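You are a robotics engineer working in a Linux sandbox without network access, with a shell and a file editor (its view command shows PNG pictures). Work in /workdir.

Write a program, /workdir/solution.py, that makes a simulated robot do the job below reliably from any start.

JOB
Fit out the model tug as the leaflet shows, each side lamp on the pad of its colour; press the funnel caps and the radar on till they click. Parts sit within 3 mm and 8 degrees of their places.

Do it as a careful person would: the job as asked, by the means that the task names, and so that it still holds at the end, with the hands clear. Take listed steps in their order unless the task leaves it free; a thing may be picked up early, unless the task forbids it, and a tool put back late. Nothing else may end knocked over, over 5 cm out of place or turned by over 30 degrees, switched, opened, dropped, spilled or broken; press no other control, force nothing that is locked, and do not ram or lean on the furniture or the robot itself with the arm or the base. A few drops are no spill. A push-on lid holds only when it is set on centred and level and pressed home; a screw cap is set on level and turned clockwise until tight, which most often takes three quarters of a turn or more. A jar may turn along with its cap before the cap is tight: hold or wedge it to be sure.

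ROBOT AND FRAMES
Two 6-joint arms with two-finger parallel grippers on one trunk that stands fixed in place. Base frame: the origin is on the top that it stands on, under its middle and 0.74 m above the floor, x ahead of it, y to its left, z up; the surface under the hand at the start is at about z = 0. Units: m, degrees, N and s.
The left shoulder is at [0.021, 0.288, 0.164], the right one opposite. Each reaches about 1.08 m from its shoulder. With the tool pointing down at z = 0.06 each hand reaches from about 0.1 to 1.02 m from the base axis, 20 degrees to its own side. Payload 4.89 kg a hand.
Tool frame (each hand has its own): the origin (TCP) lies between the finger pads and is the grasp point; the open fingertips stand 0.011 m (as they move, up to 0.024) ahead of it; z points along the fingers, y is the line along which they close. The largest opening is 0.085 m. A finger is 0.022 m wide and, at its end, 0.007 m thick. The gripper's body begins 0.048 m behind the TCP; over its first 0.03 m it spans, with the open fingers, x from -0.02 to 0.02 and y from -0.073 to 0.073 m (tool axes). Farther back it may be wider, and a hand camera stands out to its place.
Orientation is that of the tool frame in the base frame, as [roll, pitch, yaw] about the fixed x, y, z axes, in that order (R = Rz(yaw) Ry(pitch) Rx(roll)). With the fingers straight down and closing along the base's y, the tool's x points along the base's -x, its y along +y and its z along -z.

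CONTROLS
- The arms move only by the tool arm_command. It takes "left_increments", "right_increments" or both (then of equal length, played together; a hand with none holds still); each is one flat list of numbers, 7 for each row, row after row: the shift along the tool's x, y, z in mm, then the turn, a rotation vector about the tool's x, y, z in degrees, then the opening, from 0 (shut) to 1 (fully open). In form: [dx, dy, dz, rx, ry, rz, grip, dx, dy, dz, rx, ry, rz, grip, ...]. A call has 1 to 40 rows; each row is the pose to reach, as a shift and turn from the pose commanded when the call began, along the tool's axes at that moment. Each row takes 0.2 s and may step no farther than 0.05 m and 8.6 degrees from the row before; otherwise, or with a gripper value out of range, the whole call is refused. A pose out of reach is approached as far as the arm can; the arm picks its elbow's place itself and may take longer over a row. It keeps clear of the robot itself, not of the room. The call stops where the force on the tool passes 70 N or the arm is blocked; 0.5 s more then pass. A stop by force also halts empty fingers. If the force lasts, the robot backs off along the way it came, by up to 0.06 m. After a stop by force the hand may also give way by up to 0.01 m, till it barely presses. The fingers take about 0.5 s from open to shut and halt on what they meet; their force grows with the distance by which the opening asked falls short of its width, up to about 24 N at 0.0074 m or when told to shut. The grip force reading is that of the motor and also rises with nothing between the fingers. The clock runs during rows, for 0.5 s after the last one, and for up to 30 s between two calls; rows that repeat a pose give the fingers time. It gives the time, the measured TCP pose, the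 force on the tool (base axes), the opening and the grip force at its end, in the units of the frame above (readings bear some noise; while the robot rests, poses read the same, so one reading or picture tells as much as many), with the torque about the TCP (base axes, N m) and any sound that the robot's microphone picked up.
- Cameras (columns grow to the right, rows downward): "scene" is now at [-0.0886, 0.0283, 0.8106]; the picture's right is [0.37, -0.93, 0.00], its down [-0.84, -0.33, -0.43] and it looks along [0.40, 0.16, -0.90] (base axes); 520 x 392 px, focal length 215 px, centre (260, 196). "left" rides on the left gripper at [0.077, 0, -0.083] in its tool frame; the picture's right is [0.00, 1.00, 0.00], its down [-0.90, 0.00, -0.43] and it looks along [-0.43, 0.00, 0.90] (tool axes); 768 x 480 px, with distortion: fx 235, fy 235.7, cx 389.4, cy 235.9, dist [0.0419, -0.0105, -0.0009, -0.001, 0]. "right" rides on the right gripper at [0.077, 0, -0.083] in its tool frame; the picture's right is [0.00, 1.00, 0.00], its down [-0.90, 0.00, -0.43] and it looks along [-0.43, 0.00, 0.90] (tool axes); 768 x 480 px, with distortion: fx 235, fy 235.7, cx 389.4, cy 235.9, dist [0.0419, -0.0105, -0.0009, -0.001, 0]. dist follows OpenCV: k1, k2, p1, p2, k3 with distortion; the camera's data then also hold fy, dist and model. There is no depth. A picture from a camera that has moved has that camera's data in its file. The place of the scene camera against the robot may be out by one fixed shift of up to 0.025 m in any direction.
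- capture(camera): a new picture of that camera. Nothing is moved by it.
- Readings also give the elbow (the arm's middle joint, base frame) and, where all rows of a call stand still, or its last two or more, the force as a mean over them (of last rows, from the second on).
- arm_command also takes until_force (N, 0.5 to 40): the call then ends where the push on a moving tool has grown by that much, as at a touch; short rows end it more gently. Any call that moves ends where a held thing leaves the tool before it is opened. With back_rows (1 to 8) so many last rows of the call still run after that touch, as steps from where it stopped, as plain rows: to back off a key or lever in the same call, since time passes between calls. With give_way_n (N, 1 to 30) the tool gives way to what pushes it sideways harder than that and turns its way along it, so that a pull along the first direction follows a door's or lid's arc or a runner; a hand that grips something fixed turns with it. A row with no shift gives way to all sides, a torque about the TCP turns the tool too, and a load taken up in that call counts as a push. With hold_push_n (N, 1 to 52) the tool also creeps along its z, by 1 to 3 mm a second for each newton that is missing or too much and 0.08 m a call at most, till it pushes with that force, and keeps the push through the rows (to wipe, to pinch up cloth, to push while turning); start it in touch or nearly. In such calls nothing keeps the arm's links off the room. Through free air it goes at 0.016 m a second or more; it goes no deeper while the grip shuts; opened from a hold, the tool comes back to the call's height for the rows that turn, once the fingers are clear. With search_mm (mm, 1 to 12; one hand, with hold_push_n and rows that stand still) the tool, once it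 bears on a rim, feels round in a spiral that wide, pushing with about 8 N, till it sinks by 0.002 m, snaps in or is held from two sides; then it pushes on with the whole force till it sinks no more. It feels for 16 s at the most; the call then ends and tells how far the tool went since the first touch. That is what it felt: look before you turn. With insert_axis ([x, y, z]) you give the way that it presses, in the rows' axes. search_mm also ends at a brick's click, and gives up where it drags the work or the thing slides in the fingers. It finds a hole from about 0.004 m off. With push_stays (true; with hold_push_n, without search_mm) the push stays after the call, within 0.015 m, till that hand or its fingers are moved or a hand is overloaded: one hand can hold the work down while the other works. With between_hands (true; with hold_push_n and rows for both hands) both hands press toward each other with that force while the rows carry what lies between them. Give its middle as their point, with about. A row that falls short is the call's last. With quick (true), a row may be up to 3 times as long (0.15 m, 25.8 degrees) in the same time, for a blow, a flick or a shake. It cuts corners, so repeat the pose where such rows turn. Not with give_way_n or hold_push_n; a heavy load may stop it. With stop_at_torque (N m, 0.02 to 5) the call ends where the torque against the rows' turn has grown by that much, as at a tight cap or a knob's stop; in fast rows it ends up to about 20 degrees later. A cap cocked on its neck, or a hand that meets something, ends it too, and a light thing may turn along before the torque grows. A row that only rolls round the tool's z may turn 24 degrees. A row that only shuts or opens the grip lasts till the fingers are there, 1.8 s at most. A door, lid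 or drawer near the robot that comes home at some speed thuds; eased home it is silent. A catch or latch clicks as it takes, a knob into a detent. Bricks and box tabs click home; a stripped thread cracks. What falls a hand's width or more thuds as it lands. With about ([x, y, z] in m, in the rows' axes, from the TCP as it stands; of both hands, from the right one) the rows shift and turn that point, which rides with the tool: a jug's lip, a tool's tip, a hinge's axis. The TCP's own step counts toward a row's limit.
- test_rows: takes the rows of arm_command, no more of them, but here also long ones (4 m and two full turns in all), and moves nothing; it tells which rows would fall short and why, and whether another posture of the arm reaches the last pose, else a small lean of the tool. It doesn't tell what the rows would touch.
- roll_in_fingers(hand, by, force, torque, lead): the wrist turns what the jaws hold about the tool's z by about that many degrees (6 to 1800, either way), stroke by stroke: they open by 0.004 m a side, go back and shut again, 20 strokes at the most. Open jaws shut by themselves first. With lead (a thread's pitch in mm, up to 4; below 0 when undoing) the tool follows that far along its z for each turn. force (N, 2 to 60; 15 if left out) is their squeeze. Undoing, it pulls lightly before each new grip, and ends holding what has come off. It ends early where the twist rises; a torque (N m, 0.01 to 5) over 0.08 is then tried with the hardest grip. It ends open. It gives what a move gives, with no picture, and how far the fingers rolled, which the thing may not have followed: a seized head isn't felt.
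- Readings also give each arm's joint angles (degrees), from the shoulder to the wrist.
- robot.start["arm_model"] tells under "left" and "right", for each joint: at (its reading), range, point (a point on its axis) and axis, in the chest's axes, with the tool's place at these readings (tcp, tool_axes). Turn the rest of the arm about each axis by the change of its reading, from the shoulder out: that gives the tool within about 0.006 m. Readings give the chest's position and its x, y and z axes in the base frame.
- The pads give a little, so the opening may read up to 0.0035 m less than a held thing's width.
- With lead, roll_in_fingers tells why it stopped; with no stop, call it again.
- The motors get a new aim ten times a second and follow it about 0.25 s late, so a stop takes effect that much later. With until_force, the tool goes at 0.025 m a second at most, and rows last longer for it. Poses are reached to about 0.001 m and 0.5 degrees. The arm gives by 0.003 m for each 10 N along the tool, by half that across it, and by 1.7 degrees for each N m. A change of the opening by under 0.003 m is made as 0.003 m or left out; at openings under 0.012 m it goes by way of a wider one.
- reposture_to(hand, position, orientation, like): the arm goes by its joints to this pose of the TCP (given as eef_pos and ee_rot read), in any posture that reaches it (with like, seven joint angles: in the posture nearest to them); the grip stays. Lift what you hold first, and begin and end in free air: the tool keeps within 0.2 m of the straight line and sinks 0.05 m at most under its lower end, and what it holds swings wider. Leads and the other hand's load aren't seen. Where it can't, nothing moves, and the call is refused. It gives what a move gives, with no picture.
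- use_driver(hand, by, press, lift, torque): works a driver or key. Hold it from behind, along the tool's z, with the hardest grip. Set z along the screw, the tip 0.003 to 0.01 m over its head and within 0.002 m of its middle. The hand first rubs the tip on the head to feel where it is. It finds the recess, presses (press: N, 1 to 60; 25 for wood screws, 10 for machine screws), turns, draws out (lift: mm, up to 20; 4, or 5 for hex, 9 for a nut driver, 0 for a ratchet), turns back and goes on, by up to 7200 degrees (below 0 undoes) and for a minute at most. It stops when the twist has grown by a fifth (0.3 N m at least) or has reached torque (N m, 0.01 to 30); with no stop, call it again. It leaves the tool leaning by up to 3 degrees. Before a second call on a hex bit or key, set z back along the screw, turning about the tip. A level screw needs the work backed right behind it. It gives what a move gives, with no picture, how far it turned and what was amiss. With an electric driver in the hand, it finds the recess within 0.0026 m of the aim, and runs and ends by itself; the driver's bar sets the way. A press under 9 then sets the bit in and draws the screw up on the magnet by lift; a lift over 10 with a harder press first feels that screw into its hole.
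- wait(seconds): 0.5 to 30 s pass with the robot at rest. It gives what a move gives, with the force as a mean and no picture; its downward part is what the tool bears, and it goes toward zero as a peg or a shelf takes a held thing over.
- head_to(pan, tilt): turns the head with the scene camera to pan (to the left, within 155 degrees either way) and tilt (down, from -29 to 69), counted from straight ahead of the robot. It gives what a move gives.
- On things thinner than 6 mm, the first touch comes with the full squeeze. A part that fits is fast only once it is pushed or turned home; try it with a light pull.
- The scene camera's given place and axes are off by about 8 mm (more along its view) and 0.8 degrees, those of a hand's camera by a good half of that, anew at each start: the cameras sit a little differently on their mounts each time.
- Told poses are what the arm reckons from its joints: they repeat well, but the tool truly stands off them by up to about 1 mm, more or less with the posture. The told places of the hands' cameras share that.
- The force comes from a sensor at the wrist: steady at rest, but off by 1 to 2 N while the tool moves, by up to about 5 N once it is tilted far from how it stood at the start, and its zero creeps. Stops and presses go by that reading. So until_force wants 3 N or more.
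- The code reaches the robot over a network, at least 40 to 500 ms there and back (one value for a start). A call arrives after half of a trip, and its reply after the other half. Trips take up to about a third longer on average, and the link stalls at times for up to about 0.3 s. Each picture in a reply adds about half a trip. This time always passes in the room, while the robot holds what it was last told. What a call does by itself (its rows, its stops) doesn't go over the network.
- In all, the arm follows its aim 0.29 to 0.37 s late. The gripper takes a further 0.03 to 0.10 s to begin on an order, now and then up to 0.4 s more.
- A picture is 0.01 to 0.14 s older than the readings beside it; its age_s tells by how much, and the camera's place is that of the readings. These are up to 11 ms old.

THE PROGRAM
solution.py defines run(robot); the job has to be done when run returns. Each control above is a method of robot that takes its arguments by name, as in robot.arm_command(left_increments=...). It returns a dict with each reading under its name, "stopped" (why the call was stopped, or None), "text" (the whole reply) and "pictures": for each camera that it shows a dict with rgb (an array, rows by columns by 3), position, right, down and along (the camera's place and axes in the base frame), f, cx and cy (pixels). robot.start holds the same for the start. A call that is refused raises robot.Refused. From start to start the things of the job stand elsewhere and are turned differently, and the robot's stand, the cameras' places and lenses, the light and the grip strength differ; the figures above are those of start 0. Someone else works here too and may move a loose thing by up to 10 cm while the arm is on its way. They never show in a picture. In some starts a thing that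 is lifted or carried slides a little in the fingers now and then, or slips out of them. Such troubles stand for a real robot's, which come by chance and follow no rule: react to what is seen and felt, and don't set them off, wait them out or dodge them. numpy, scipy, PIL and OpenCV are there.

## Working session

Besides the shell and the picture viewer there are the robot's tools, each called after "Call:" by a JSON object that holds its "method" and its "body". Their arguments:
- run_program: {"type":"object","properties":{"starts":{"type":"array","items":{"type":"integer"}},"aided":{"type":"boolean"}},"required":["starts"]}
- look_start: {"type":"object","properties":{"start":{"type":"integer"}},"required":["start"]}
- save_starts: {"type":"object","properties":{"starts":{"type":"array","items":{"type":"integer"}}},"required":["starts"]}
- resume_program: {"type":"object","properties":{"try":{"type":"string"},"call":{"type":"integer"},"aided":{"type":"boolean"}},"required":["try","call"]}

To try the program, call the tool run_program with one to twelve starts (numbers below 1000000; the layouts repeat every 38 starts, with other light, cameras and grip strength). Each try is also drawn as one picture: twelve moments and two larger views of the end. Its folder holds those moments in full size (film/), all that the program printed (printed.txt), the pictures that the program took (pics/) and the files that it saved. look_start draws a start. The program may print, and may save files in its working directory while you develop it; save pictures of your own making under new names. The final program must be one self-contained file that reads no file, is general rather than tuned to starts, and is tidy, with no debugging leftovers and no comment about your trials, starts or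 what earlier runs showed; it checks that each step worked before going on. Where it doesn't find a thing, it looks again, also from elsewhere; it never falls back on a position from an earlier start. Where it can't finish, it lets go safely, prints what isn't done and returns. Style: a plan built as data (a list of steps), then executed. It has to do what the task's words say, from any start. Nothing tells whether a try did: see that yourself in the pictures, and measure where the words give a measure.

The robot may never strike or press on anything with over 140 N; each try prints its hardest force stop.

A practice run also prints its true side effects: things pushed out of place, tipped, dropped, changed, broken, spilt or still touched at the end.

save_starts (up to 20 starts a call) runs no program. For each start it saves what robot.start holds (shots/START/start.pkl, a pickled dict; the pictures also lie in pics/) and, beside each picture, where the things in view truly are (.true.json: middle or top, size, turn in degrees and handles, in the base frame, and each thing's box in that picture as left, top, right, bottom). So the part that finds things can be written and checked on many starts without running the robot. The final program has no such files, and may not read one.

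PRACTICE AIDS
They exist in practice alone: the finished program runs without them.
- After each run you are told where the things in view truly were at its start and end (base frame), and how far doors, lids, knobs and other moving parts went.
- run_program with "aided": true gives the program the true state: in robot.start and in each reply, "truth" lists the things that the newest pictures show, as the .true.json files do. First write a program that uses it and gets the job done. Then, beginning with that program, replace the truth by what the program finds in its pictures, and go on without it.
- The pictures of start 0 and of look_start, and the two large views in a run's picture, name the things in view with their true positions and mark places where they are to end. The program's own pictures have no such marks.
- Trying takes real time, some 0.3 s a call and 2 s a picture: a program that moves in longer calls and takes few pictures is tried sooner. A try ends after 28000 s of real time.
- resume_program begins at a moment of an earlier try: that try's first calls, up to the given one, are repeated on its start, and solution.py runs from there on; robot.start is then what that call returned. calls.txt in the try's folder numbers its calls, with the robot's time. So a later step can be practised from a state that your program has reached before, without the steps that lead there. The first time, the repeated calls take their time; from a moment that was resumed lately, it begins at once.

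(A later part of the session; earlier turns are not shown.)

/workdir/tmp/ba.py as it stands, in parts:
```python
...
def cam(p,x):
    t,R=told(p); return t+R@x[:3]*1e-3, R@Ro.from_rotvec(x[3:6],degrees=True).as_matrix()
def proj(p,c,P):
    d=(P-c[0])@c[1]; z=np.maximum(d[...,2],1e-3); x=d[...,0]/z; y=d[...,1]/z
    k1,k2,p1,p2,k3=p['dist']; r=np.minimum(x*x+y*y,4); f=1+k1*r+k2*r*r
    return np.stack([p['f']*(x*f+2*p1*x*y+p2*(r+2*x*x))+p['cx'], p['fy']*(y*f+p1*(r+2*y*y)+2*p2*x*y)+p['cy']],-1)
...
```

Call:
{"method": "run_program", "body": {"starts": [39,48,53,55,60,61,64,66,68,69,70,45], "aided": true}}

```text
start 39: the program ran to its end; ended at 119 s after 74 calls; force stops 0; side effects: none; picture: runs/009_start39/film.png
truly, at the start (base frame, m): tug hull middle [0.2, 0.065, 0.046], turned 105.0 degrees; deckhouse middle [0.203, 0.357, 0.027], turned 63.0 degrees; wheelhouse middle [0.477, 0.37, 0.023], turned 63.0 degrees; funnel middle [0.205, -0.216, 0.032], turned -165.0 degrees; funnel middle [0.344, -0.392, 0.032], turned 96.0 degrees; wheelhouse roof middle [0.432, 0.178, 0.019], turned 8.0 degrees; mast middle [0.388, -0.293, 0.039], turned -163.0 degrees; searchlight middle [0.398, -0.385, 0.021], turned -39.0 degrees; red side lamp middle [0.338, -0.142, 0.018], turned 50.0 degrees; green side lamp middle [0.453, -0.084, 0.018], turned -1.0 degrees; towing winch middle [0.361, 0.362, 0.024], turned -17.0 degrees; work boat middle [0.43, 0.289, 0.017], turned 74.0 degrees; capstan middle [0.209, -0.394, 0.021], turned 176.0 degrees; bollard middle [0.319, -0.251, 0.018], turned -165.0 degrees; bollard middle [0.404, -0.257, 0.018], turned -8.0 degrees; bollard middle [0.368, -0.18, 0.018], turned -66.0 degrees
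truly, at the end (base frame, m): tug hull middle [0.2, 0.065, 0.046], turned 105.0 degrees; deckhouse middle [0.203, 0.357, 0.027], turned 63.0 degrees; wheelhouse middle [0.477, 0.37, 0.023], turned 63.0 degrees; funnel middle [0.205, -0.216, 0.032], turned -165.0 degrees; funnel middle [0.344, -0.392, 0.032], turned 96.0 degrees; wheelhouse roof middle [0.432, 0.178, 0.019], turned 8.0 degrees; mast middle [0.388, -0.293, 0.039], turned -163.0 degrees; searchlight middle [0.398, -0.385, 0.021], turned -39.0 degrees; towing winch middle [0.361, 0.362, 0.024], turned -17.0 degrees; work boat middle [0.43, 0.289, 0.017], turned 74.0 degrees; capstan middle [0.209, -0.394, 0.021], turned 176.0 degrees; bollard middle [0.319, -0.251, 0.018], turned -165.0 degrees; bollard middle [0.404, -0.257, 0.018], turned -8.0 degrees; bollard middle [0.368, -0.18, 0.018], turned -66.0 degrees; bollard middle [0.447, -0.207, 0.018], turned 143.0 degrees; funnel cap middle [0.194, -0.301, 0.016], turned -3.0 degrees
21 things 111.40988898277283

start 48: the program ran to its end; ended at 133 s after 73 calls; force stops 0; side effects: none; picture: runs/009_start48/film.png
truly, at the start (base frame, m): tug hull middle [0.192, 0.014, 0.044], turned -118.0 degrees; deckhouse middle [0.19, 0.273, 0.026], turned -96.0 degrees; wheelhouse middle [0.39, 0.147, 0.027], turned 90.0 degrees; funnel middle [0.151, -0.201, 0.024], turned -100.0 degrees; funnel middle [0.213, -0.267, 0.032], turned 127.0 degrees; wheelhouse roof middle [0.477, 0.384, 0.018], turned -115.0 degrees; mast middle [0.365, 0.052, 0.039], turned 5.0 degrees; searchlight middle [0.284, -0.278, 0.021], turned -155.0 degrees; red side lamp middle [0.484, -0.233, 0.01], turned -138.0 degrees; green side lamp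 middle [0.374, -0.285, 0.018], turned 64.0 degrees; towing winch middle [0.308, 0.377, 0.024], turned 80.0 degrees; work boat middle [0.355, 0.295, 0.017], turned -145.0 degrees; capstan middle [0.277, -0.324, 0.021], turned -65.0 degrees; bollard middle [0.328, -0.328, 0.018], turned 91.0 degrees; bollard middle [0.398, -0.044, 0.018], turned -102.0 degrees; bollard middle [0.433, -0.183, 0.018], turned -21.0 degrees
truly, at the end (base frame, m): tug hull middle [0.192, 0.014, 0.044], turned -118.0 degrees; deckhouse middle [0.19, 0.273, 0.026], turned -96.0 degrees; wheelhouse middle [0.39, 0.147, 0.027], turned 90.0 degrees; funnel middle [0.151, -0.201, 0.024], turned -100.0 degrees; funnel middle [0.213, -0.267, 0.032], turned 127.0 degrees; wheelhouse roof middle [0.477, 0.384, 0.018], turned -115.0 degrees; mast middle [0.365, 0.052, 0.039], turned 5.0 degrees; searchlight middle [0.284, -0.278, 0.021], turned -155.0 degrees; towing winch middle [0.308, 0.377, 0.024], turned 80.0 degrees; work boat middle [0.355, 0.295, 0.017], turned -145.0 degrees; capstan middle [0.277, -0.324, 0.021], turned -65.0 degrees; bollard middle [0.328, -0.328, 0.018], turned 91.0 degrees; bollard middle [0.398, -0.044, 0.018], turned -102.0 degrees; bollard middle [0.433, -0.183, 0.018], turned -21.0 degrees; bollard middle [0.401, -0.169, 0.018], turned -90.0 degrees; funnel cap middle [0.331, -0.391, 0.013], turned -172.0 degrees
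21 things 134.25011730194092

start 53: the program ran to its end; ended at 124 s after 73 calls; force stops 0; side effects: none; picture: runs/009_start53/film.png
truly, at the start (base frame, m): tug hull middle [0.199, 0.119, 0.046], turned -69.0 degrees; deckhouse middle [0.437, 0.383, 0.027], turned 1.0 degrees; wheelhouse middle [0.419, 0.207, 0.027], turned 68.0 degrees; funnel middle [0.161, -0.128, 0.011], turned 90.0 degrees; funnel middle [0.295, -0.279, 0.032], turned 88.0 degrees; wheelhouse roof middle [0.33, 0.349, 0.019], turned -90.0 degrees; mast middle [0.451, 0.103, 0.039], turned 97.0 degrees; searchlight middle [0.217, -0.226, 0.021], turned 176.0 degrees; red side lamp middle [0.47, -0.213, 0.018], turned -39.0 degrees; green side lamp middle [0.392, -0.121, 0.018], turned -2.0 degrees; towing winch middle [0.409, 0.473, 0.024], turned 30.0 degrees; work boat middle [0.409, 0.289, 0.017], turned 149.0 degrees; capstan middle [0.276, -0.11, 0.021], turned 12.0 degrees; bollard middle [0.407, 0.125, 0.018], turned 108.0 degrees; bollard middle [0.367, -0.052, 0.018], turned 161.0 degrees; bollard middle [0.362, -0.181, 0.018], turned -179.0 degrees
truly, at the end (base frame, m): tug hull middle [0.199, 0.119, 0.046], turned -69.0 degrees; deckhouse middle [0.437, 0.383, 0.027], turned 1.0 degrees; wheelhouse middle [0.419, 0.207, 0.027], turned 68.0 degrees; funnel middle [0.161, -0.128, 0.011], turned 90.0 degrees; funnel middle [0.295, -0.279, 0.032], turned 88.0 degrees; wheelhouse roof middle [0.33, 0.349, 0.019], turned -90.0 degrees; mast middle [0.451, 0.103, 0.039], turned 97.0 degrees; searchlight middle [0.217, -0.226, 0.021], turned 176.0 degrees; towing winch middle [0.409, 0.473, 0.024], turned 30.0 degrees; work boat middle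 [0.409, 0.289, 0.017], turned 149.0 degrees; capstan middle [0.276, -0.11, 0.021], turned 12.0 degrees; bollard middle [0.407, 0.125, 0.018], turned 108.0 degrees; bollard middle [0.367, -0.052, 0.018], turned 161.0 degrees; bollard middle [0.362, -0.181, 0.018], turned -179.0 degrees; bollard middle [0.403, -0.089, 0.018], turned 98.0 degrees; funnel cap middle [0.351, -0.282, 0.016], turned 71.0 degrees
20 things 118.30639410018921

start 55: the program ran to its end; ended at 121 s after 75 calls; force stops 0; side effects: none; picture: runs/009_start55/film.png
truly, at the start (base frame, m): tug hull middle [0.232, -0.039, 0.046], turned 89.0 degrees; deckhouse middle [0.213, 0.312, 0.027], turned 19.0 degrees; wheelhouse middle [0.375, 0.085, 0.027], turned 3.0 degrees; funnel middle [0.208, -0.249, 0.032], turned -147.0 degrees; funnel middle [0.344, -0.409, 0.032], turned 58.0 degrees; wheelhouse roof middle [0.247, 0.205, 0.019], turned -102.0 degrees; mast middle [0.37, -0.267, 0.039], turned -136.0 degrees; searchlight middle [0.175, -0.387, 0.007], turned -87.0 degrees; red side lamp middle [0.307, -0.361, 0.018], turned 27.0 degrees; green side lamp middle [0.505, -0.292, 0.01], turned -113.0 degrees; towing winch middle [0.338, 0.358, 0.02], turned 90.0 degrees; work boat middle [0.445, 0.087, 0.017], turned -35.0 degrees; capstan middle [0.227, -0.397, 0.021], turned -90.0 degrees; bollard middle [0.429, -0.401, 0.018], turned -66.0 degrees; bollard middle [0.499, -0.398, 0.01], turned 154.0 degrees; bollard middle [0.465, -0.34, 0.018], turned -156.0 degrees
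truly, at the end (base frame, m): tug hull middle [0.232, -0.039, 0.046], turned 89.0 degrees; deckhouse middle [0.213, 0.312, 0.027], turned 19.0 degrees; wheelhouse middle [0.375, 0.085, 0.027], turned 3.0 degrees; funnel middle [0.208, -0.249, 0.032], turned -147.0 degrees; funnel middle [0.344, -0.409, 0.032], turned 58.0 degrees; wheelhouse roof middle [0.247, 0.205, 0.019], turned -102.0 degrees; mast middle [0.37, -0.267, 0.039], turned -136.0 degrees; searchlight middle [0.175, -0.387, 0.007], turned -87.0 degrees; red side lamp middle [0.307, -0.361, 0.018], turned 27.0 degrees; towing winch middle [0.338, 0.358, 0.02], turned 90.0 degrees; work boat middle [0.445, 0.087, 0.017], turned -35.0 degrees; capstan middle [0.227, -0.397, 0.021], turned -90.0 degrees; bollard middle [0.429, -0.401, 0.018], turned -66.0 degrees; bollard middle [0.499, -0.398, 0.01], turned 154.0 degrees; bollard middle [0.465, -0.34, 0.018], turned -156.0 degrees; bollard middle [0.451, -0.001, 0.018], turned -25.0 degrees
22 things 123.46770191192627

start 60: the program ran to its end; ended at 122 s after 75 calls; force stops 0; side effects: none; picture: runs/009_start60/film.png
truly, at the start (base frame, m): tug hull middle [0.215, 0.005, 0.046], turned -90.0 degrees; deckhouse middle [0.157, 0.246, 0.027], turned -170.0 degrees; wheelhouse middle [0.409, 0.256, 0.027], turned 147.0 degrees; funnel middle [0.104, -0.116, 0.024], turned 131.0 degrees; funnel middle [0.223, -0.242, 0.032], turned -160.0 degrees; wheelhouse roof middle [0.193, 0.365, 0.019], turned -145.0 degrees; mast middle [0.334, -0.09, 0.039], turned 138.0 degrees; red side lamp middle [0.334, 0.018, 0.018], turned -139.0 degrees; green side lamp middle [0.39, -0.182, 0.018], turned -172.0 degrees; towing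 winch middle [0.274, 0.401, 0.023], turned -156.0 degrees; work boat middle [0.411, 0.16, 0.017], turned -59.0 degrees; bollard middle [0.297, -0.135, 0.018], turned -114.0 degrees; bollard middle [0.389, -0.141, 0.018], turned 53.0 degrees; bollard middle [0.264, -0.27, 0.018], turned -115.0 degrees; bollard middle [0.442, -0.188, 0.007], turned 88.0 degrees; funnel cap middle [0.254, -0.393, 0.013], turned 151.0 degrees
truly, at the end (base frame, m): tug hull middle [0.215, 0.005, 0.046], turned -90.0 degrees; deckhouse middle [0.157, 0.246, 0.027], turned -170.0 degrees; wheelhouse middle [0.409, 0.256, 0.027], turned 147.0 degrees; funnel middle [0.104, -0.116, 0.024], turned 131.0 degrees; funnel middle [0.223, -0.242, 0.032], turned -160.0 degrees; wheelhouse roof middle [0.193, 0.365, 0.019], turned -145.0 degrees; mast middle [0.334, -0.09, 0.039], turned 138.0 degrees; searchlight middle [0.189, -0.381, 0.021], turned -179.0 degrees; red side lamp middle [0.334, 0.018, 0.018], turned -139.0 degrees; green side lamp middle [0.39, -0.182, 0.018], turned -172.0 degrees; towing winch middle [0.274, 0.401, 0.023], turned -156.0 degrees; work boat middle [0.411, 0.16, 0.017], turned -59.0 degrees; capstan middle [0.119, -0.287, 0.01], turned -66.0 degrees; bollard middle [0.297, -0.135, 0.018], turned -114.0 degrees; bollard middle [0.389, -0.141, 0.018], turned 53.0 degrees; bollard middle [0.264, -0.27, 0.018], turned -115.0 degrees
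19 things 114.79101848602295

start 61: the program ran to its end; ended at 139 s after 75 calls; force stops 0; side effects: none; picture: runs/009_start61/film.png
truly, at the start (base frame, m): tug hull middle [0.18, 0.07, 0.042], turned 91.0 degrees; deckhouse middle [0.208, 0.339, 0.027], turned -167.0 degrees; wheelhouse middle [0.45, 0.398, 0.027], turned 80.0 degrees; funnel middle [0.118, -0.152, 0.024], turned 156.0 degrees; funnel middle [0.343, -0.325, 0.032], turned 29.0 degrees; wheelhouse roof middle [0.376, 0.189, 0.019], turned -20.0 degrees; mast middle [0.474, -0.302, 0.039], turned -70.0 degrees; searchlight middle [0.277, -0.019, 0.021], turned -161.0 degrees; red side lamp middle [0.472, -0.169, 0.018], turned -33.0 degrees; green side lamp middle [0.321, -0.236, 0.018], turned -113.0 degrees; towing winch middle [0.362, 0.458, 0.021], turned -95.0 degrees; work boat middle [0.38, 0.301, 0.017], turned 143.0 degrees; capstan middle [0.273, -0.087, 0.021], turned -170.0 degrees; bollard middle [0.368, -0.01, 0.018], turned -85.0 degrees; bollard middle [0.492, -0.208, 0.01], turned 21.0 degrees; bollard middle [0.465, -0.264, 0.018], turned 139.0 degrees
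truly, at the end (base frame, m): tug hull middle [0.18, 0.07, 0.042], turned 91.0 degrees; deckhouse middle [0.208, 0.339, 0.027], turned -167.0 degrees; wheelhouse middle [0.45, 0.398, 0.027], turned 80.0 degrees; funnel middle [0.118, -0.152, 0.024], turned 156.0 degrees; funnel middle [0.343, -0.325, 0.032], turned 29.0 degrees; wheelhouse roof middle [0.376, 0.189, 0.019], turned -20.0 degrees; mast middle [0.474, -0.302, 0.039], turned -70.0 degrees; searchlight middle [0.277, -0.019, 0.021], turned -161.0 degrees; red side lamp middle [0.472, -0.169, 0.018], turned -33.0 degrees; green side lamp middle [0.321, -0.236, 0.018], turned -113.0 degrees; towing winch middle [0.362, 0.458, 0.021], turned -95.0 degrees; work boat middle [0.38, 0.301, 0.017], turned 143.0 degrees; capstan middle [0.273, -0.087, 0.021], turned -170.0 degrees; bollard middle [0.368, -0.01, 0.018], turned -85.0 degrees; bollard middle [0.492, -0.208, 0.01], turned 21.0 degrees; bollard middle [0.465, -0.264, 0.018], turned 139.0 degrees
18 things 128.3188750743866

start 64: the program ran to its end; ended at 121 s after 73 calls; force stops 0; side effects: none; picture: runs/009_start64/film.png
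truly, at the start (base frame, m): tug hull middle [0.272, 0.05, 0.046], turned -91.0 degrees; deckhouse middle [0.198, 0.381, 0.025], turned -99.0 degrees; wheelhouse middle [0.454, 0.167, 0.027], turned 78.0 degrees; funnel middle [0.156, -0.053, 0.024], turned -59.0 degrees; funnel middle [0.256, -0.147, 0.032], turned 170.0 degrees; wheelhouse roof middle [0.439, 0.344, 0.019], turned 76.0 degrees; mast middle [0.514, -0.24, 0.009], turned 96.0 degrees; searchlight middle [0.334, -0.33, 0.021], turned -179.0 degrees; red side lamp middle [0.468, -0.198, 0.018], turned -57.0 degrees; green side lamp middle [0.423, -0.22, 0.018], turned 23.0 degrees; towing winch middle [0.36, 0.364, 0.024], turned 109.0 degrees; work boat middle [0.403, 0.256, 0.017], turned 165.0 degrees; capstan middle [0.388, -0.34, 0.021], turned -3.0 degrees; bollard middle [0.473, -0.097, 0.018], turned -143.0 degrees; bollard middle [0.415, -0.05, 0.018], turned -155.0 degrees; bollard middle [0.35, -0.131, 0.018], turned 44.0 degrees
truly, at the end (base frame, m): tug hull middle [0.272, 0.05, 0.046], turned -91.0 degrees; deckhouse middle [0.198, 0.381, 0.025], turned -99.0 degrees; wheelhouse middle [0.454, 0.167, 0.027], turned 78.0 degrees; funnel middle [0.156, -0.053, 0.024], turned -59.0 degrees; funnel middle [0.256, -0.147, 0.032], turned 170.0 degrees; wheelhouse roof middle [0.439, 0.344, 0.019], turned 76.0 degrees; mast middle [0.514, -0.24, 0.009], turned 96.0 degrees; searchlight middle [0.334, -0.33, 0.021], turned -179.0 degrees; red side lamp middle [0.468, -0.198, 0.018], turned -57.0 degrees; green side lamp middle [0.423, -0.22, 0.018], turned 23.0 degrees; towing winch middle [0.36, 0.364, 0.024], turned 109.0 degrees; work boat middle [0.403, 0.256, 0.017], turned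 165.0 degrees; capstan middle [0.388, -0.34, 0.021], turned -3.0 degrees; bollard middle [0.473, -0.097, 0.018], turned -143.0 degrees; bollard middle [0.415, -0.05, 0.018], turned -155.0 degrees; bollard middle [0.35, -0.131, 0.018], turned 44.0 degrees
18 things 119.02021431922913

start 66: the program ran to its end; ended at 130 s after 74 calls; force stops 0; side effects: none; picture: runs/009_start66/film.png
truly, at the start (base frame, m): tug hull middle [0.22, -0.069, 0.046], turned -86.0 degrees; deckhouse middle [0.18, 0.296, 0.025], turned -108.0 degrees; wheelhouse middle [0.34, 0.069, 0.027], turned -61.0 degrees; funnel middle [0.227, -0.277, 0.032], turned -90.0 degrees; funnel middle [0.239, -0.418, 0.032], turned -5.0 degrees; wheelhouse roof middle [0.344, 0.195, 0.019], turned 138.0 degrees; mast middle [0.467, -0.081, 0.039], turned 140.0 degrees; searchlight middle [0.318, -0.451, 0.007], turned 179.0 degrees; red side lamp middle [0.376, -0.186, 0.018], turned -173.0 degrees; green side lamp middle [0.311, -0.164, 0.018], turned 143.0 degrees; towing winch middle [0.451, 0.19, 0.024], turned 88.0 degrees; work boat middle [0.446, 0.119, 0.017], turned -87.0 degrees; capstan middle [0.167, -0.364, 0.01], turned 92.0 degrees; bollard middle [0.337, -0.102, 0.018], turned -136.0 degrees; bollard middle [0.296, -0.381, 0.018], turned -53.0 degrees; bollard middle [0.433, -0.233, 0.018], turned -154.0 degrees
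truly, at the end (base frame, m): tug hull middle [0.22, -0.069, 0.046], turned -86.0 degrees; deckhouse middle [0.18, 0.296, 0.025], turned -108.0 degrees; wheelhouse middle [0.34, 0.069, 0.027], turned -61.0 degrees; funnel middle [0.227, -0.277, 0.032], turned -90.0 degrees; funnel middle [0.239, -0.418, 0.032], turned -5.0 degrees; wheelhouse roof middle [0.344, 0.195, 0.019], turned 138.0 degrees; mast middle [0.467, -0.081, 0.039], turned 140.0 degrees; searchlight middle [0.318, -0.451, 0.007], turned 179.0 degrees; red side lamp middle [0.376, -0.186, 0.018], turned -173.0 degrees; green side lamp middle [0.311, -0.164, 0.018], turned 143.0 degrees; towing winch middle [0.451, 0.19, 0.024], turned 88.0 degrees; work boat middle [0.446, 0.119, 0.017], turned -87.0 degrees; capstan middle [0.167, -0.364, 0.01], turned 92.0 degrees; bollard middle [0.337, -0.102, 0.018], turned -136.0 degrees; bollard middle [0.296, -0.381, 0.018], turned -53.0 degrees; bollard middle [0.433, -0.233, 0.018], turned -154.0 degrees
22 things 124.10531616210938

start 68: the program ran to its end; ended at 139 s after 75 calls; force stops 0; side effects: none; picture: runs/009_start68/film.png
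truly, at the start (base frame, m): tug hull middle [0.213, 0.13, 0.044], turned 172.0 degrees; deckhouse middle [0.246, 0.289, 0.027], turned 153.0 degrees; wheelhouse middle [0.197, 0.461, 0.024], turned 30.0 degrees; funnel middle [0.077, -0.083, 0.024], turned -179.0 degrees; funnel middle [0.219, -0.036, 0.032], turned 15.0 degrees; wheelhouse roof middle [0.298, 0.418, 0.019], turned 112.0 degrees; mast middle [0.275, -0.114, 0.039], turned -17.0 degrees; searchlight middle [0.368, -0.333, 0.021], turned 129.0 degrees; green side lamp middle [0.405, 0.002, 0.018], turned -63.0 degrees; towing winch middle [0.42, 0.431, 0.024], turned -176.0 degrees; work boat middle [0.406, 0.282, 0.017], turned 157.0 degrees; bollard middle [0.353, -0.143, 0.018], turned 7.0 degrees; funnel cap middle [0.314, -0.343, 0.013], turned -76.0 degrees; funnel cap middle [0.184, -0.156, 0.016], turned 65.0 degrees; radar middle [0.443, -0.299, 0.008], turned -63.0 degrees; tug leaflet middle [0.554, 0.054, 0.133], turned -91.0 degrees
truly, at the end (base frame, m): tug hull middle [0.213, 0.13, 0.044], turned 172.0 degrees; deckhouse middle [0.246, 0.289, 0.027], turned 153.0 degrees; wheelhouse middle [0.197, 0.461, 0.024], turned 30.0 degrees; funnel middle [0.077, -0.083, 0.024], turned -179.0 degrees; funnel middle [0.219, -0.036, 0.032], turned 15.0 degrees; wheelhouse roof middle [0.298, 0.418, 0.019], turned 112.0 degrees; mast middle [0.275, -0.114, 0.039], turned -17.0 degrees; searchlight middle [0.368, -0.333, 0.021], turned 129.0 degrees; red side lamp middle [0.305, -0.044, 0.018], turned 141.0 degrees; green side lamp middle [0.405, 0.002, 0.018], turned -63.0 degrees; towing winch middle [0.42, 0.431, 0.024], turned -176.0 degrees; work boat middle [0.406, 0.282, 0.017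], turned 157.0 degrees; capstan middle [0.202, -0.324, 0.021], turned 38.0 degrees; bollard middle [0.305, -0.254, 0.018], turned -113.0 degrees; bollard middle [0.256, -0.252, 0.018], turned 135.0 degrees; bollard middle [0.353, -0.143, 0.018], turned 7.0 degrees
18 things 138.43606853485107

start 69: the program ran to its end; ended at 128 s after 74 calls; force stops 0; side effects: none; picture: runs/009_start69/film.png
truly, at the start (base frame, m): tug hull middle [0.227, 0.069, 0.044], turned 131.0 degrees; deckhouse middle [0.244, 0.311, 0.027], turned 9.0 degrees; wheelhouse middle [0.43, 0.46, 0.024], turned 106.0 degrees; funnel middle [0.103, -0.174, 0.024], turned 3.0 degrees; funnel middle [0.196, -0.273, 0.032], turned 151.0 degrees; wheelhouse roof middle [0.447, 0.338, 0.019], turned 69.0 degrees; mast middle [0.504, -0.21, 0.031], turned 23.0 degrees; searchlight middle [0.24, -0.27, 0.021], turned 84.0 degrees; red side lamp middle [0.409, -0.079, 0.018], turned -125.0 degrees; green side lamp middle [0.461, -0.239, 0.018], turned 47.0 degrees; towing winch middle [0.417, 0.213, 0.024], turned 32.0 degrees; bollard middle [0.431, -0.14, 0.018], turned 149.0 degrees; bollard middle [0.501, -0.3, 0.01], turned 156.0 degrees; bollard middle [0.446, -0.295, 0.018], turned -173.0 degrees; bollard middle [0.331, -0.126, 0.018], turned -176.0 degrees; funnel cap middle [0.415, -0.343, 0.013], turned 72.0 degrees
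truly, at the end (base frame, m): tug hull middle [0.227, 0.069, 0.044], turned 131.0 degrees; deckhouse middle [0.244, 0.311, 0.027], turned 9.0 degrees; wheelhouse middle [0.43, 0.46, 0.024], turned 106.0 degrees; funnel middle [0.103, -0.174, 0.024], turned 3.0 degrees; funnel middle [0.196, -0.273, 0.032], turned 151.0 degrees; wheelhouse roof middle [0.447, 0.338, 0.019], turned 69.0 degrees; mast middle [0.504, -0.21, 0.031], turned 23.0 degrees; searchlight middle [0.24, -0.27, 0.021], turned 84.0 degrees; towing winch middle [0.417, 0.213, 0.024], turned 32.0 degrees; work boat middle [0.225, 0.456, 0.013], turned -92.0 degrees; capstan middle [0.196, -0.33, 0.021], turned 172.0 degrees; bollard middle [0.431, -0.14, 0.018], turned 149.0 degrees; bollard middle [0.501, -0.3, 0.01], turned 156.0 degrees; bollard middle [0.446, -0.295, 0.018], turned -173.0 degrees; bollard middle [0.331, -0.126, 0.018], turned -176.0 degrees; funnel cap middle [0.415, -0.343, 0.013], turned 72.0 degrees
21 things 119.94939064979553

start 70: the program ran to its end; ended at 122 s after 75 calls; force stops 0; side effects: none; picture: runs/009_start70/film.png
truly, at the start (base frame, m): tug hull middle [0.265, 0.055, 0.046], turned -90.0 degrees; deckhouse middle [0.226, 0.306, 0.027], turned 138.0 degrees; wheelhouse middle [0.386, 0.451, 0.026], turned -82.0 degrees; funnel middle [0.227, -0.177, 0.032], turned -90.0 degrees; funnel middle [0.254, -0.256, 0.032], turned 7.0 degrees; wheelhouse roof middle [0.357, 0.315, 0.019], turned 98.0 degrees; mast middle [0.505, -0.232, 0.031], turned 36.0 degrees; searchlight middle [0.29, -0.343, 0.013], turned 162.0 degrees; red side lamp middle [0.343, 0.021, 0.018], turned 126.0 degrees; green side lamp middle [0.32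, -0.217, 0.018], turned 103.0 degrees; towing winch middle [0.429, 0.246, 0.024], turned -91.0 degrees; work boat middle [0.457, 0.371, 0.017], turned 39.0 degrees; capstan middle [0.343, -0.351, 0.01], turned 29.0 degrees; bollard middle [0.494, -0.002, 0.007], turned -90.0 degrees; bollard middle [0.486, -0.042, 0.007], turned -102.0 degrees; bollard middle [0.354, -0.235, 0.018], turned 47.0 degrees
truly, at the end (base frame, m): tug hull middle [0.265, 0.055, 0.046], turned -90.0 degrees; deckhouse middle [0.226, 0.306, 0.027], turned 138.0 degrees; wheelhouse middle [0.386, 0.451, 0.026], turned -82.0 degrees; funnel middle [0.227, -0.177, 0.032], turned -90.0 degrees; funnel middle [0.254, -0.256, 0.032], turned 7.0 degrees; wheelhouse roof middle [0.357, 0.315, 0.019], turned 98.0 degrees; mast middle [0.505, -0.232, 0.031], turned 36.0 degrees; searchlight middle [0.29, -0.343, 0.013], turned 162.0 degrees; red side lamp middle [0.343, 0.021, 0.018], turned 126.0 degrees; towing winch middle [0.429, 0.246, 0.024], turned -91.0 degrees; work boat middle [0.457, 0.371, 0.017], turned 39.0 degrees; capstan middle [0.343, -0.351, 0.01], turned 29.0 degrees; bollard middle [0.494, -0.002, 0.007], turned -90.0 degrees; bollard middle [0.486, -0.042, 0.007], turned -102.0 degrees; bollard middle [0.354, -0.235, 0.018], turned 47.0 degrees; bollard middle [0.452, -0.146, 0.018], turned -121.0 degrees
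18 things 114.94845652580261

start 45: the program ran to its end; ended at 130 s after 73 calls; force stops 0; side effects: none; picture: runs/009_start45/film.png
truly, at the start (base frame, m): tug hull middle [0.268, -0.031, 0.046], turned -91.0 degrees; deckhouse middle [0.21, 0.355, 0.027], turned 91.0 degrees; wheelhouse middle [0.402, 0.125, 0.027], turned -87.0 degrees; funnel middle [0.141, -0.132, 0.024], turned 34.0 degrees; funnel middle [0.259, -0.304, 0.032], turned 74.0 degrees; wheelhouse roof middle [0.349, 0.287, 0.019], turned -52.0 degrees; mast middle [0.386, -0.009, 0.039], turned 83.0 degrees; searchlight middle [0.266, -0.416, 0.021], turned 30.0 degrees; red side lamp middle [0.447, -0.28, 0.018], turned -28.0 degrees; green side lamp middle [0.48, -0.209, 0.01], turned 98.0 degrees; towing winch middle [0.442, 0.365, 0.021], turned 88.0 degrees; work boat middle [0.465, 0.218, 0.017], turned 146.0 degrees; capstan middle [0.394, -0.413, 0.021], turned -25.0 degrees; bollard middle [0.314, -0.268, 0.018], turned -16.0 degrees; bollard middle [0.405, -0.309, 0.018], turned -44.0 degrees; bollard middle [0.425, -0.367, 0.018], turned -63.0 degrees
truly, at the end (base frame, m): tug hull middle [0.268, -0.031, 0.046], turned -91.0 degrees; deckhouse middle [0.21, 0.355, 0.027], turned 91.0 degrees; wheelhouse middle [0.402, 0.125, 0.027], turned -87.0 degrees; funnel middle [0.141, -0.132, 0.024], turned 34.0 degrees; funnel middle [0.259, -0.304, 0.032], turned 74.0 degrees; wheelhouse roof middle [0.349, 0.287, 0.019], turned -52.0 degrees; mast middle [0.386, -0.009, 0.039], turned 83.0 degrees; searchlight middle [0.266, -0.416, 0.021], turned 30.0 degrees; towing winch middle [0.442, 0.365, 0.021], turned 88.0 degrees; work boat middle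 [0.465, 0.218, 0.017], turned 146.0 degrees; capstan middle [0.394, -0.413, 0.021], turned -25.0 degrees; bollard middle [0.314, -0.268, 0.018], turned -16.0 degrees; bollard middle [0.405, -0.309, 0.018], turned -44.0 degrees; bollard middle [0.425, -0.367, 0.018], turned -63.0 degrees; bollard middle [0.398, -0.178, 0.018], turned 8.0 degrees; funnel cap middle [0.303, -0.415, 0.016], turned -9.0 degrees
22 things 131.5124752521515
```

```bash
cd /workdir; mkdir -p data; for d in runs/008_* runs/009_*; do n=${d##*start}; cp $d/shots.pkl data/s$n.pkl; cp $d/truth.pkl data/t$n.pkl; done; python3 -c "
import pickle,glob
for f in sorted(glob.glob('data/t*.pkl')):
    T=pickle.load(open(f,'rb')); print(f,len(T),[(t['name'],t['centre'],t['yaw'],t['tilt']) for t in T if t['name'] in ('radar',) or t['name']=='funnel cap' and t['tilt']>3 or 'leaf' in t['name']])
print(set((t['name'],tuple(t['size'])) for f in glob.glob('data/t*.pkl') for t in pickle.load(open(f,'rb'))))
"
```

```text
data/t39.pkl 21 [('radar', [0.369, -0.002, 0.016], -100.0, 90)]
data/t42.pkl 22 [('radar', [0.409, -0.117, 0.016], 176.0, 90), ('tug leaflet', [0.603, 0.05, 0.133], -94.0, 0)]
data/t44.pkl 18 [('funnel cap', [0.295, -0.344, 0.012], 45.0, 27)]
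data/t45.pkl 22 [('funnel cap', [0.467, -0.435, 0.012], 131.0, 28), ('radar', [0.345, -0.129, 0.016], -104.0, 90), ('tug leaflet', [0.606, -0.051, 0.133], -91.0, 0)]
data/t48.pkl 21 [('funnel cap', [0.331, -0.391, 0.013], -172.0, 37), ('radar', [0.486, -0.142, 0.008], -70.0, 91), ('tug leaflet', [0.605, 0.005, 0.133], -90.0, 0)]
data/t51.pkl 19 []
data/t53.pkl 20 [('funnel cap', [0.455, -0.293, 0.013], -71.0, 31), ('radar', [0.388, 0.072, 0.016], -177.0, 90)]
data/t55.pkl 22 [('radar', [0.447, -0.216, 0.016], -71.0, 90), ('tug leaflet', [0.596, -0.03, 0.133], -90.0, 0)]
data/t60.pkl 19 [('funnel cap', [0.254, -0.393, 0.013], 151.0, 28), ('radar', [0.447, -0.294, 0.008], 110.0, 120)]
data/t61.pkl 18 []
data/t64.pkl 18 []
data/t66.pkl 22 [('radar', [0.371, -0.034, 0.016], -84.0, 90), ('tug leaflet', [0.599, -0.068, 0.133], -90.0, 0)]
data/t68.pkl 18 [('funnel cap', [0.314, -0.343, 0.013], -76.0, 32)]
data/t69.pkl 21 [('funnel cap', [0.415, -0.343, 0.013], 72.0, 31), ('radar', [0.358, -0.178, 0.016], -28.0, 90)]
data/t70.pkl 18 []
data/t75.pkl 21 [('funnel cap', [0.409, -0.444, 0.012], -2.0, 26), ('radar', [0.3, -0.265, 0.016], 127.0, 90), ('tug leaflet', [0.607, -0.064, 0.133], -89.0, 0)]
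{('red side lamp', (0.013, 0.013, 0.02)), ('wheelhouse', (0.049, 0.046, 0.038)), ('tug project board', (0.78, 0.28, 0.008)), ('towing winch', (0.028, 0.042, 0.032)), ('funnel', (0.022, 0.022, 0.048)), ('mast', (0.018, 0.018, 0.062)), ('bollard', (0.016, 0.016, 0.02)), ('funnel cap', (0.023, 0.023, 0.016)), ('work boat', (0.024, 0.066, 0.018)), ('searchlight', (0.014, 0.014, 0.027)), ('tug leaflet', (0.42, 0.193, 0.265)), ('tug hull', (0.343, 0.109, 0.075)), ('capstan', (0.022, 0.022, 0.025)), ('wheelhouse roof', (0.062, 0.058, 0.021)), ('deckhouse', (0.118, 0.058, 0.037)), ('green side lamp', (0.013, 0.013, 0.02)), ('radar', (0.016, 0.038, 0.02))}
```

```bash
cd /workdir; cat > tmp/crops.py <<'EOF'
import pickle,glob,cv2,numpy as np,sys
sys.path.insert(0,'tmp')
from ba import proj,cam
names=sys.argv[2:]; rows=[]
C={n:[] for n in names}
for f in sorted(glob.glob('data/s*.pkl')):
    S=pickle.load(open(f,'rb')); T=pickle.load(open(f.replace('/s','/t'),'rb'))
    for p in S:
        if not p['tag'].startswith('close'): continue
        for t in T:
            if t['name'] in C:
                P=np.array(t['centre']); u=proj(p,cam(p,np.zeros(6)),P); d=(P-p['position'])@p['along']
                R=int((max(t['size'])*.62+.006)/max(d,.01)*235)
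                if d>0 and R<u[0]<768-R and R<u[1]<285-R*.5:
                    im=p['rgb'][int(u[1])-R:int(u[1])+R,int(u[0])-R:int(u[0])+R,::-1]
                    C[t['name']].append((d,cv2.resize(im,(195,195),interpolation=cv2.INTER_CUBIC)))
for n in names:
    L=[i for d,i in sorted(C[n],key=lambda a:a[0])[:16]]
    L+=[np.zeros((195,195,3),'u1')]*(16-len(L)); rows+=[np.hstack(L[:8]),np.hstack(L[8:])]
cv2.imwrite(sys.argv[1],(255*(np.vstack(rows)/255.)**.8).astype('u1'))
EOF
python3 tmp/crops.py tmp/a.png radar "funnel cap" mast;  python3 tmp/crops.py tmp/b.png capstan searchlight bollard
```

```text
(no output)
```

View /workdir/tmp/a.png

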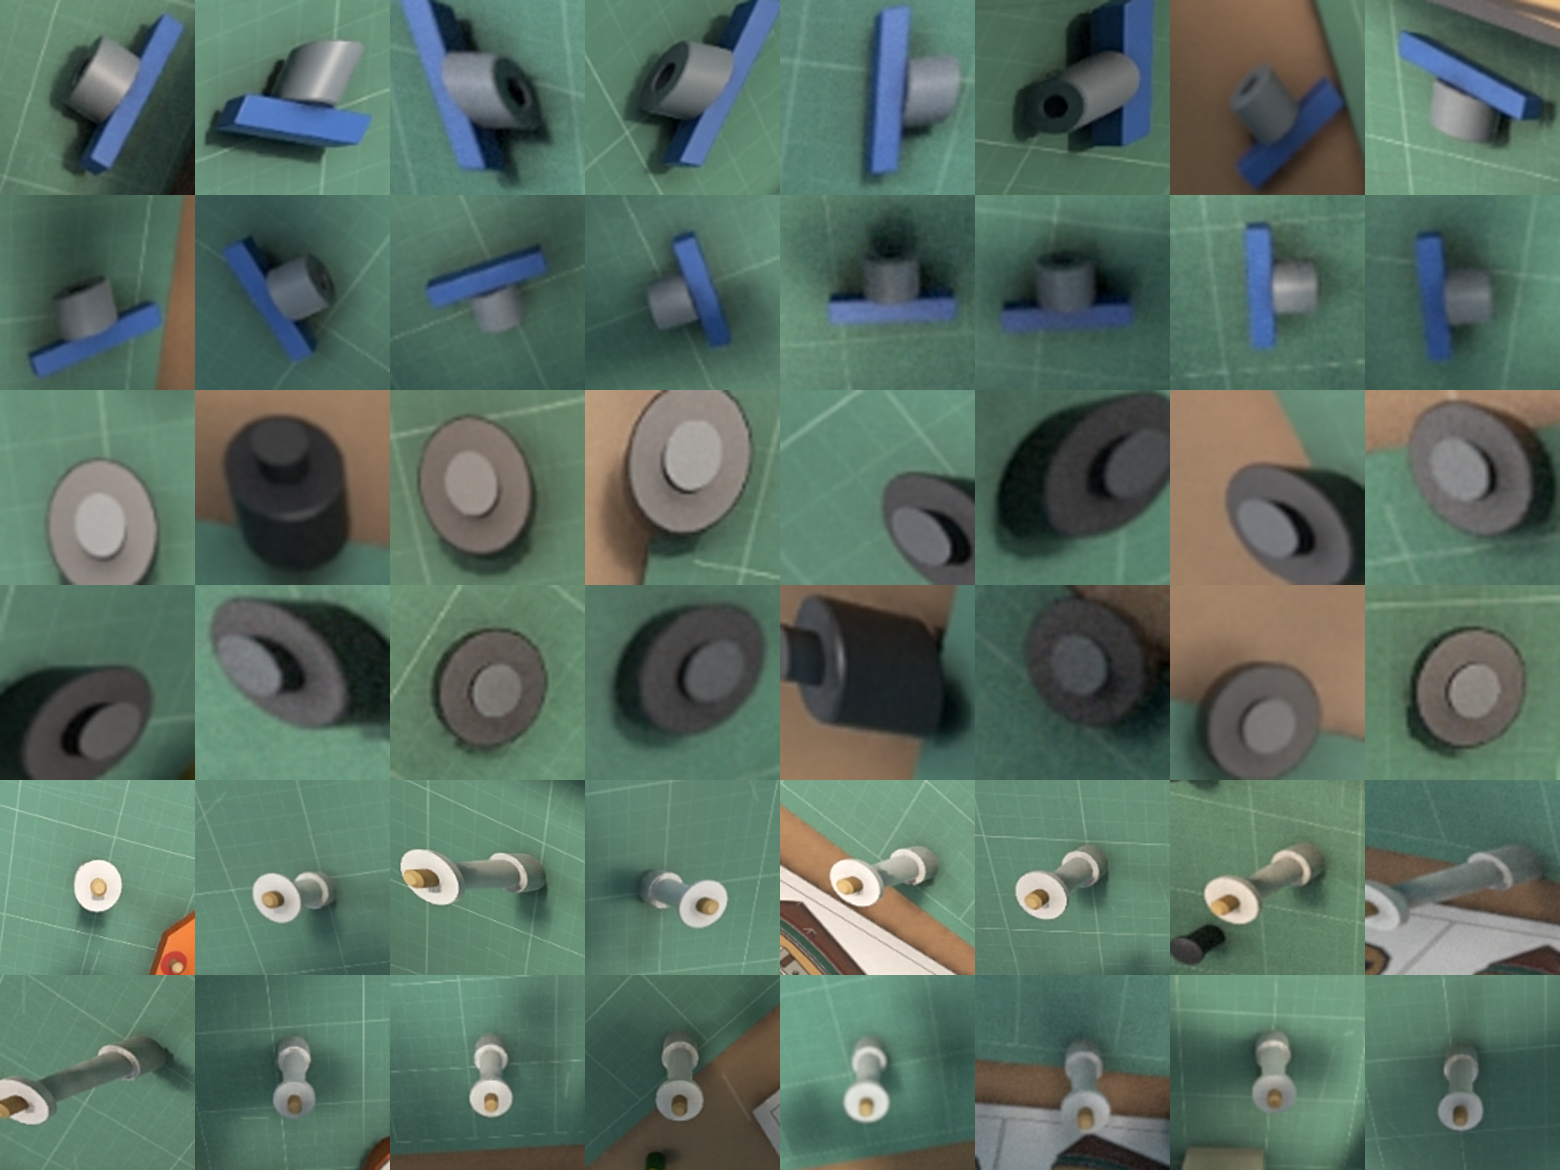

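View /workdir/tmp/b.png

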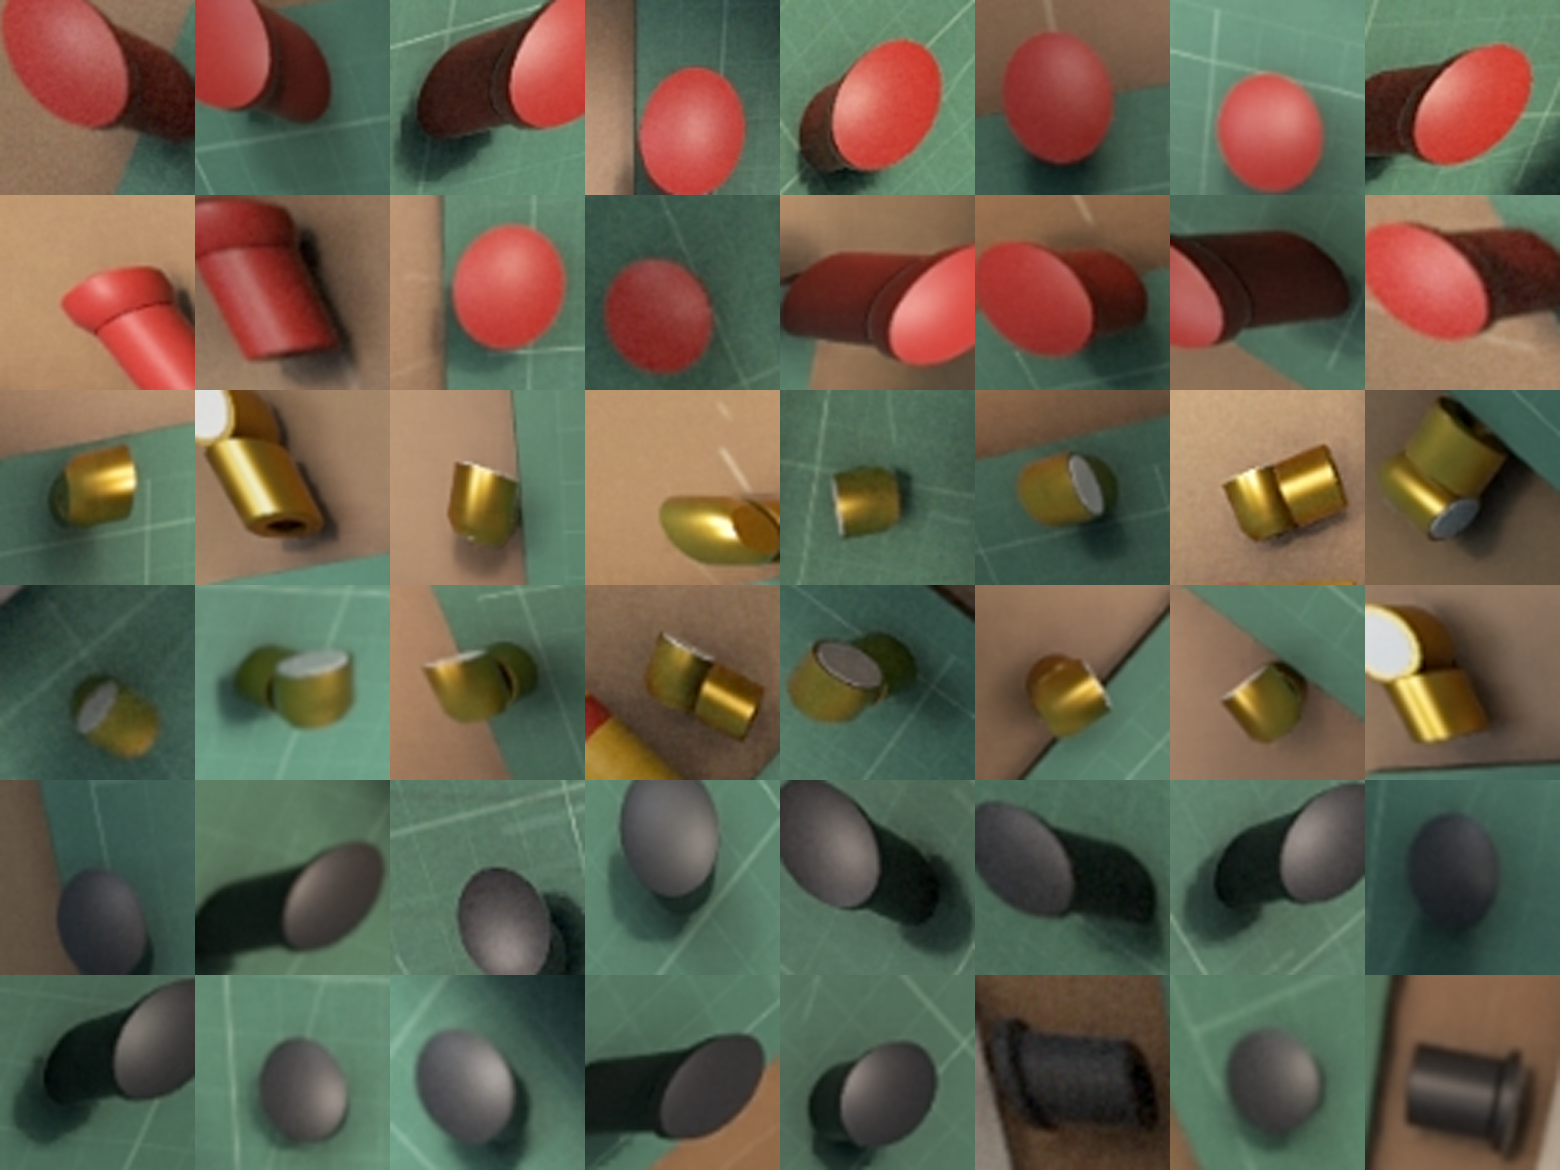

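```bash
cd /workdir
python3 -c "
import pickle,cv2,numpy as np
R=[]
for n,h in ((42,'left'),(42,'right'),(51,'left'),(61,'right')):
    S=[p['rgb'] for p in pickle.load(open(f'data/s{n}.pkl','rb')) if p['hand']==h]
    m=np.mean(S,0)[265:395,225:555,::-1]
    R.append(cv2.resize((255*(m/255)**.6).astype('u1'),None,fx=2.4,fy=2.4,interpolation=cv2.INTER_CUBIC))
cv2.imwrite('tmp/a.png',np.vstack([np.hstack(R[:2]),np.hstack(R[2:])]))
"
```

```text
(no output)
```

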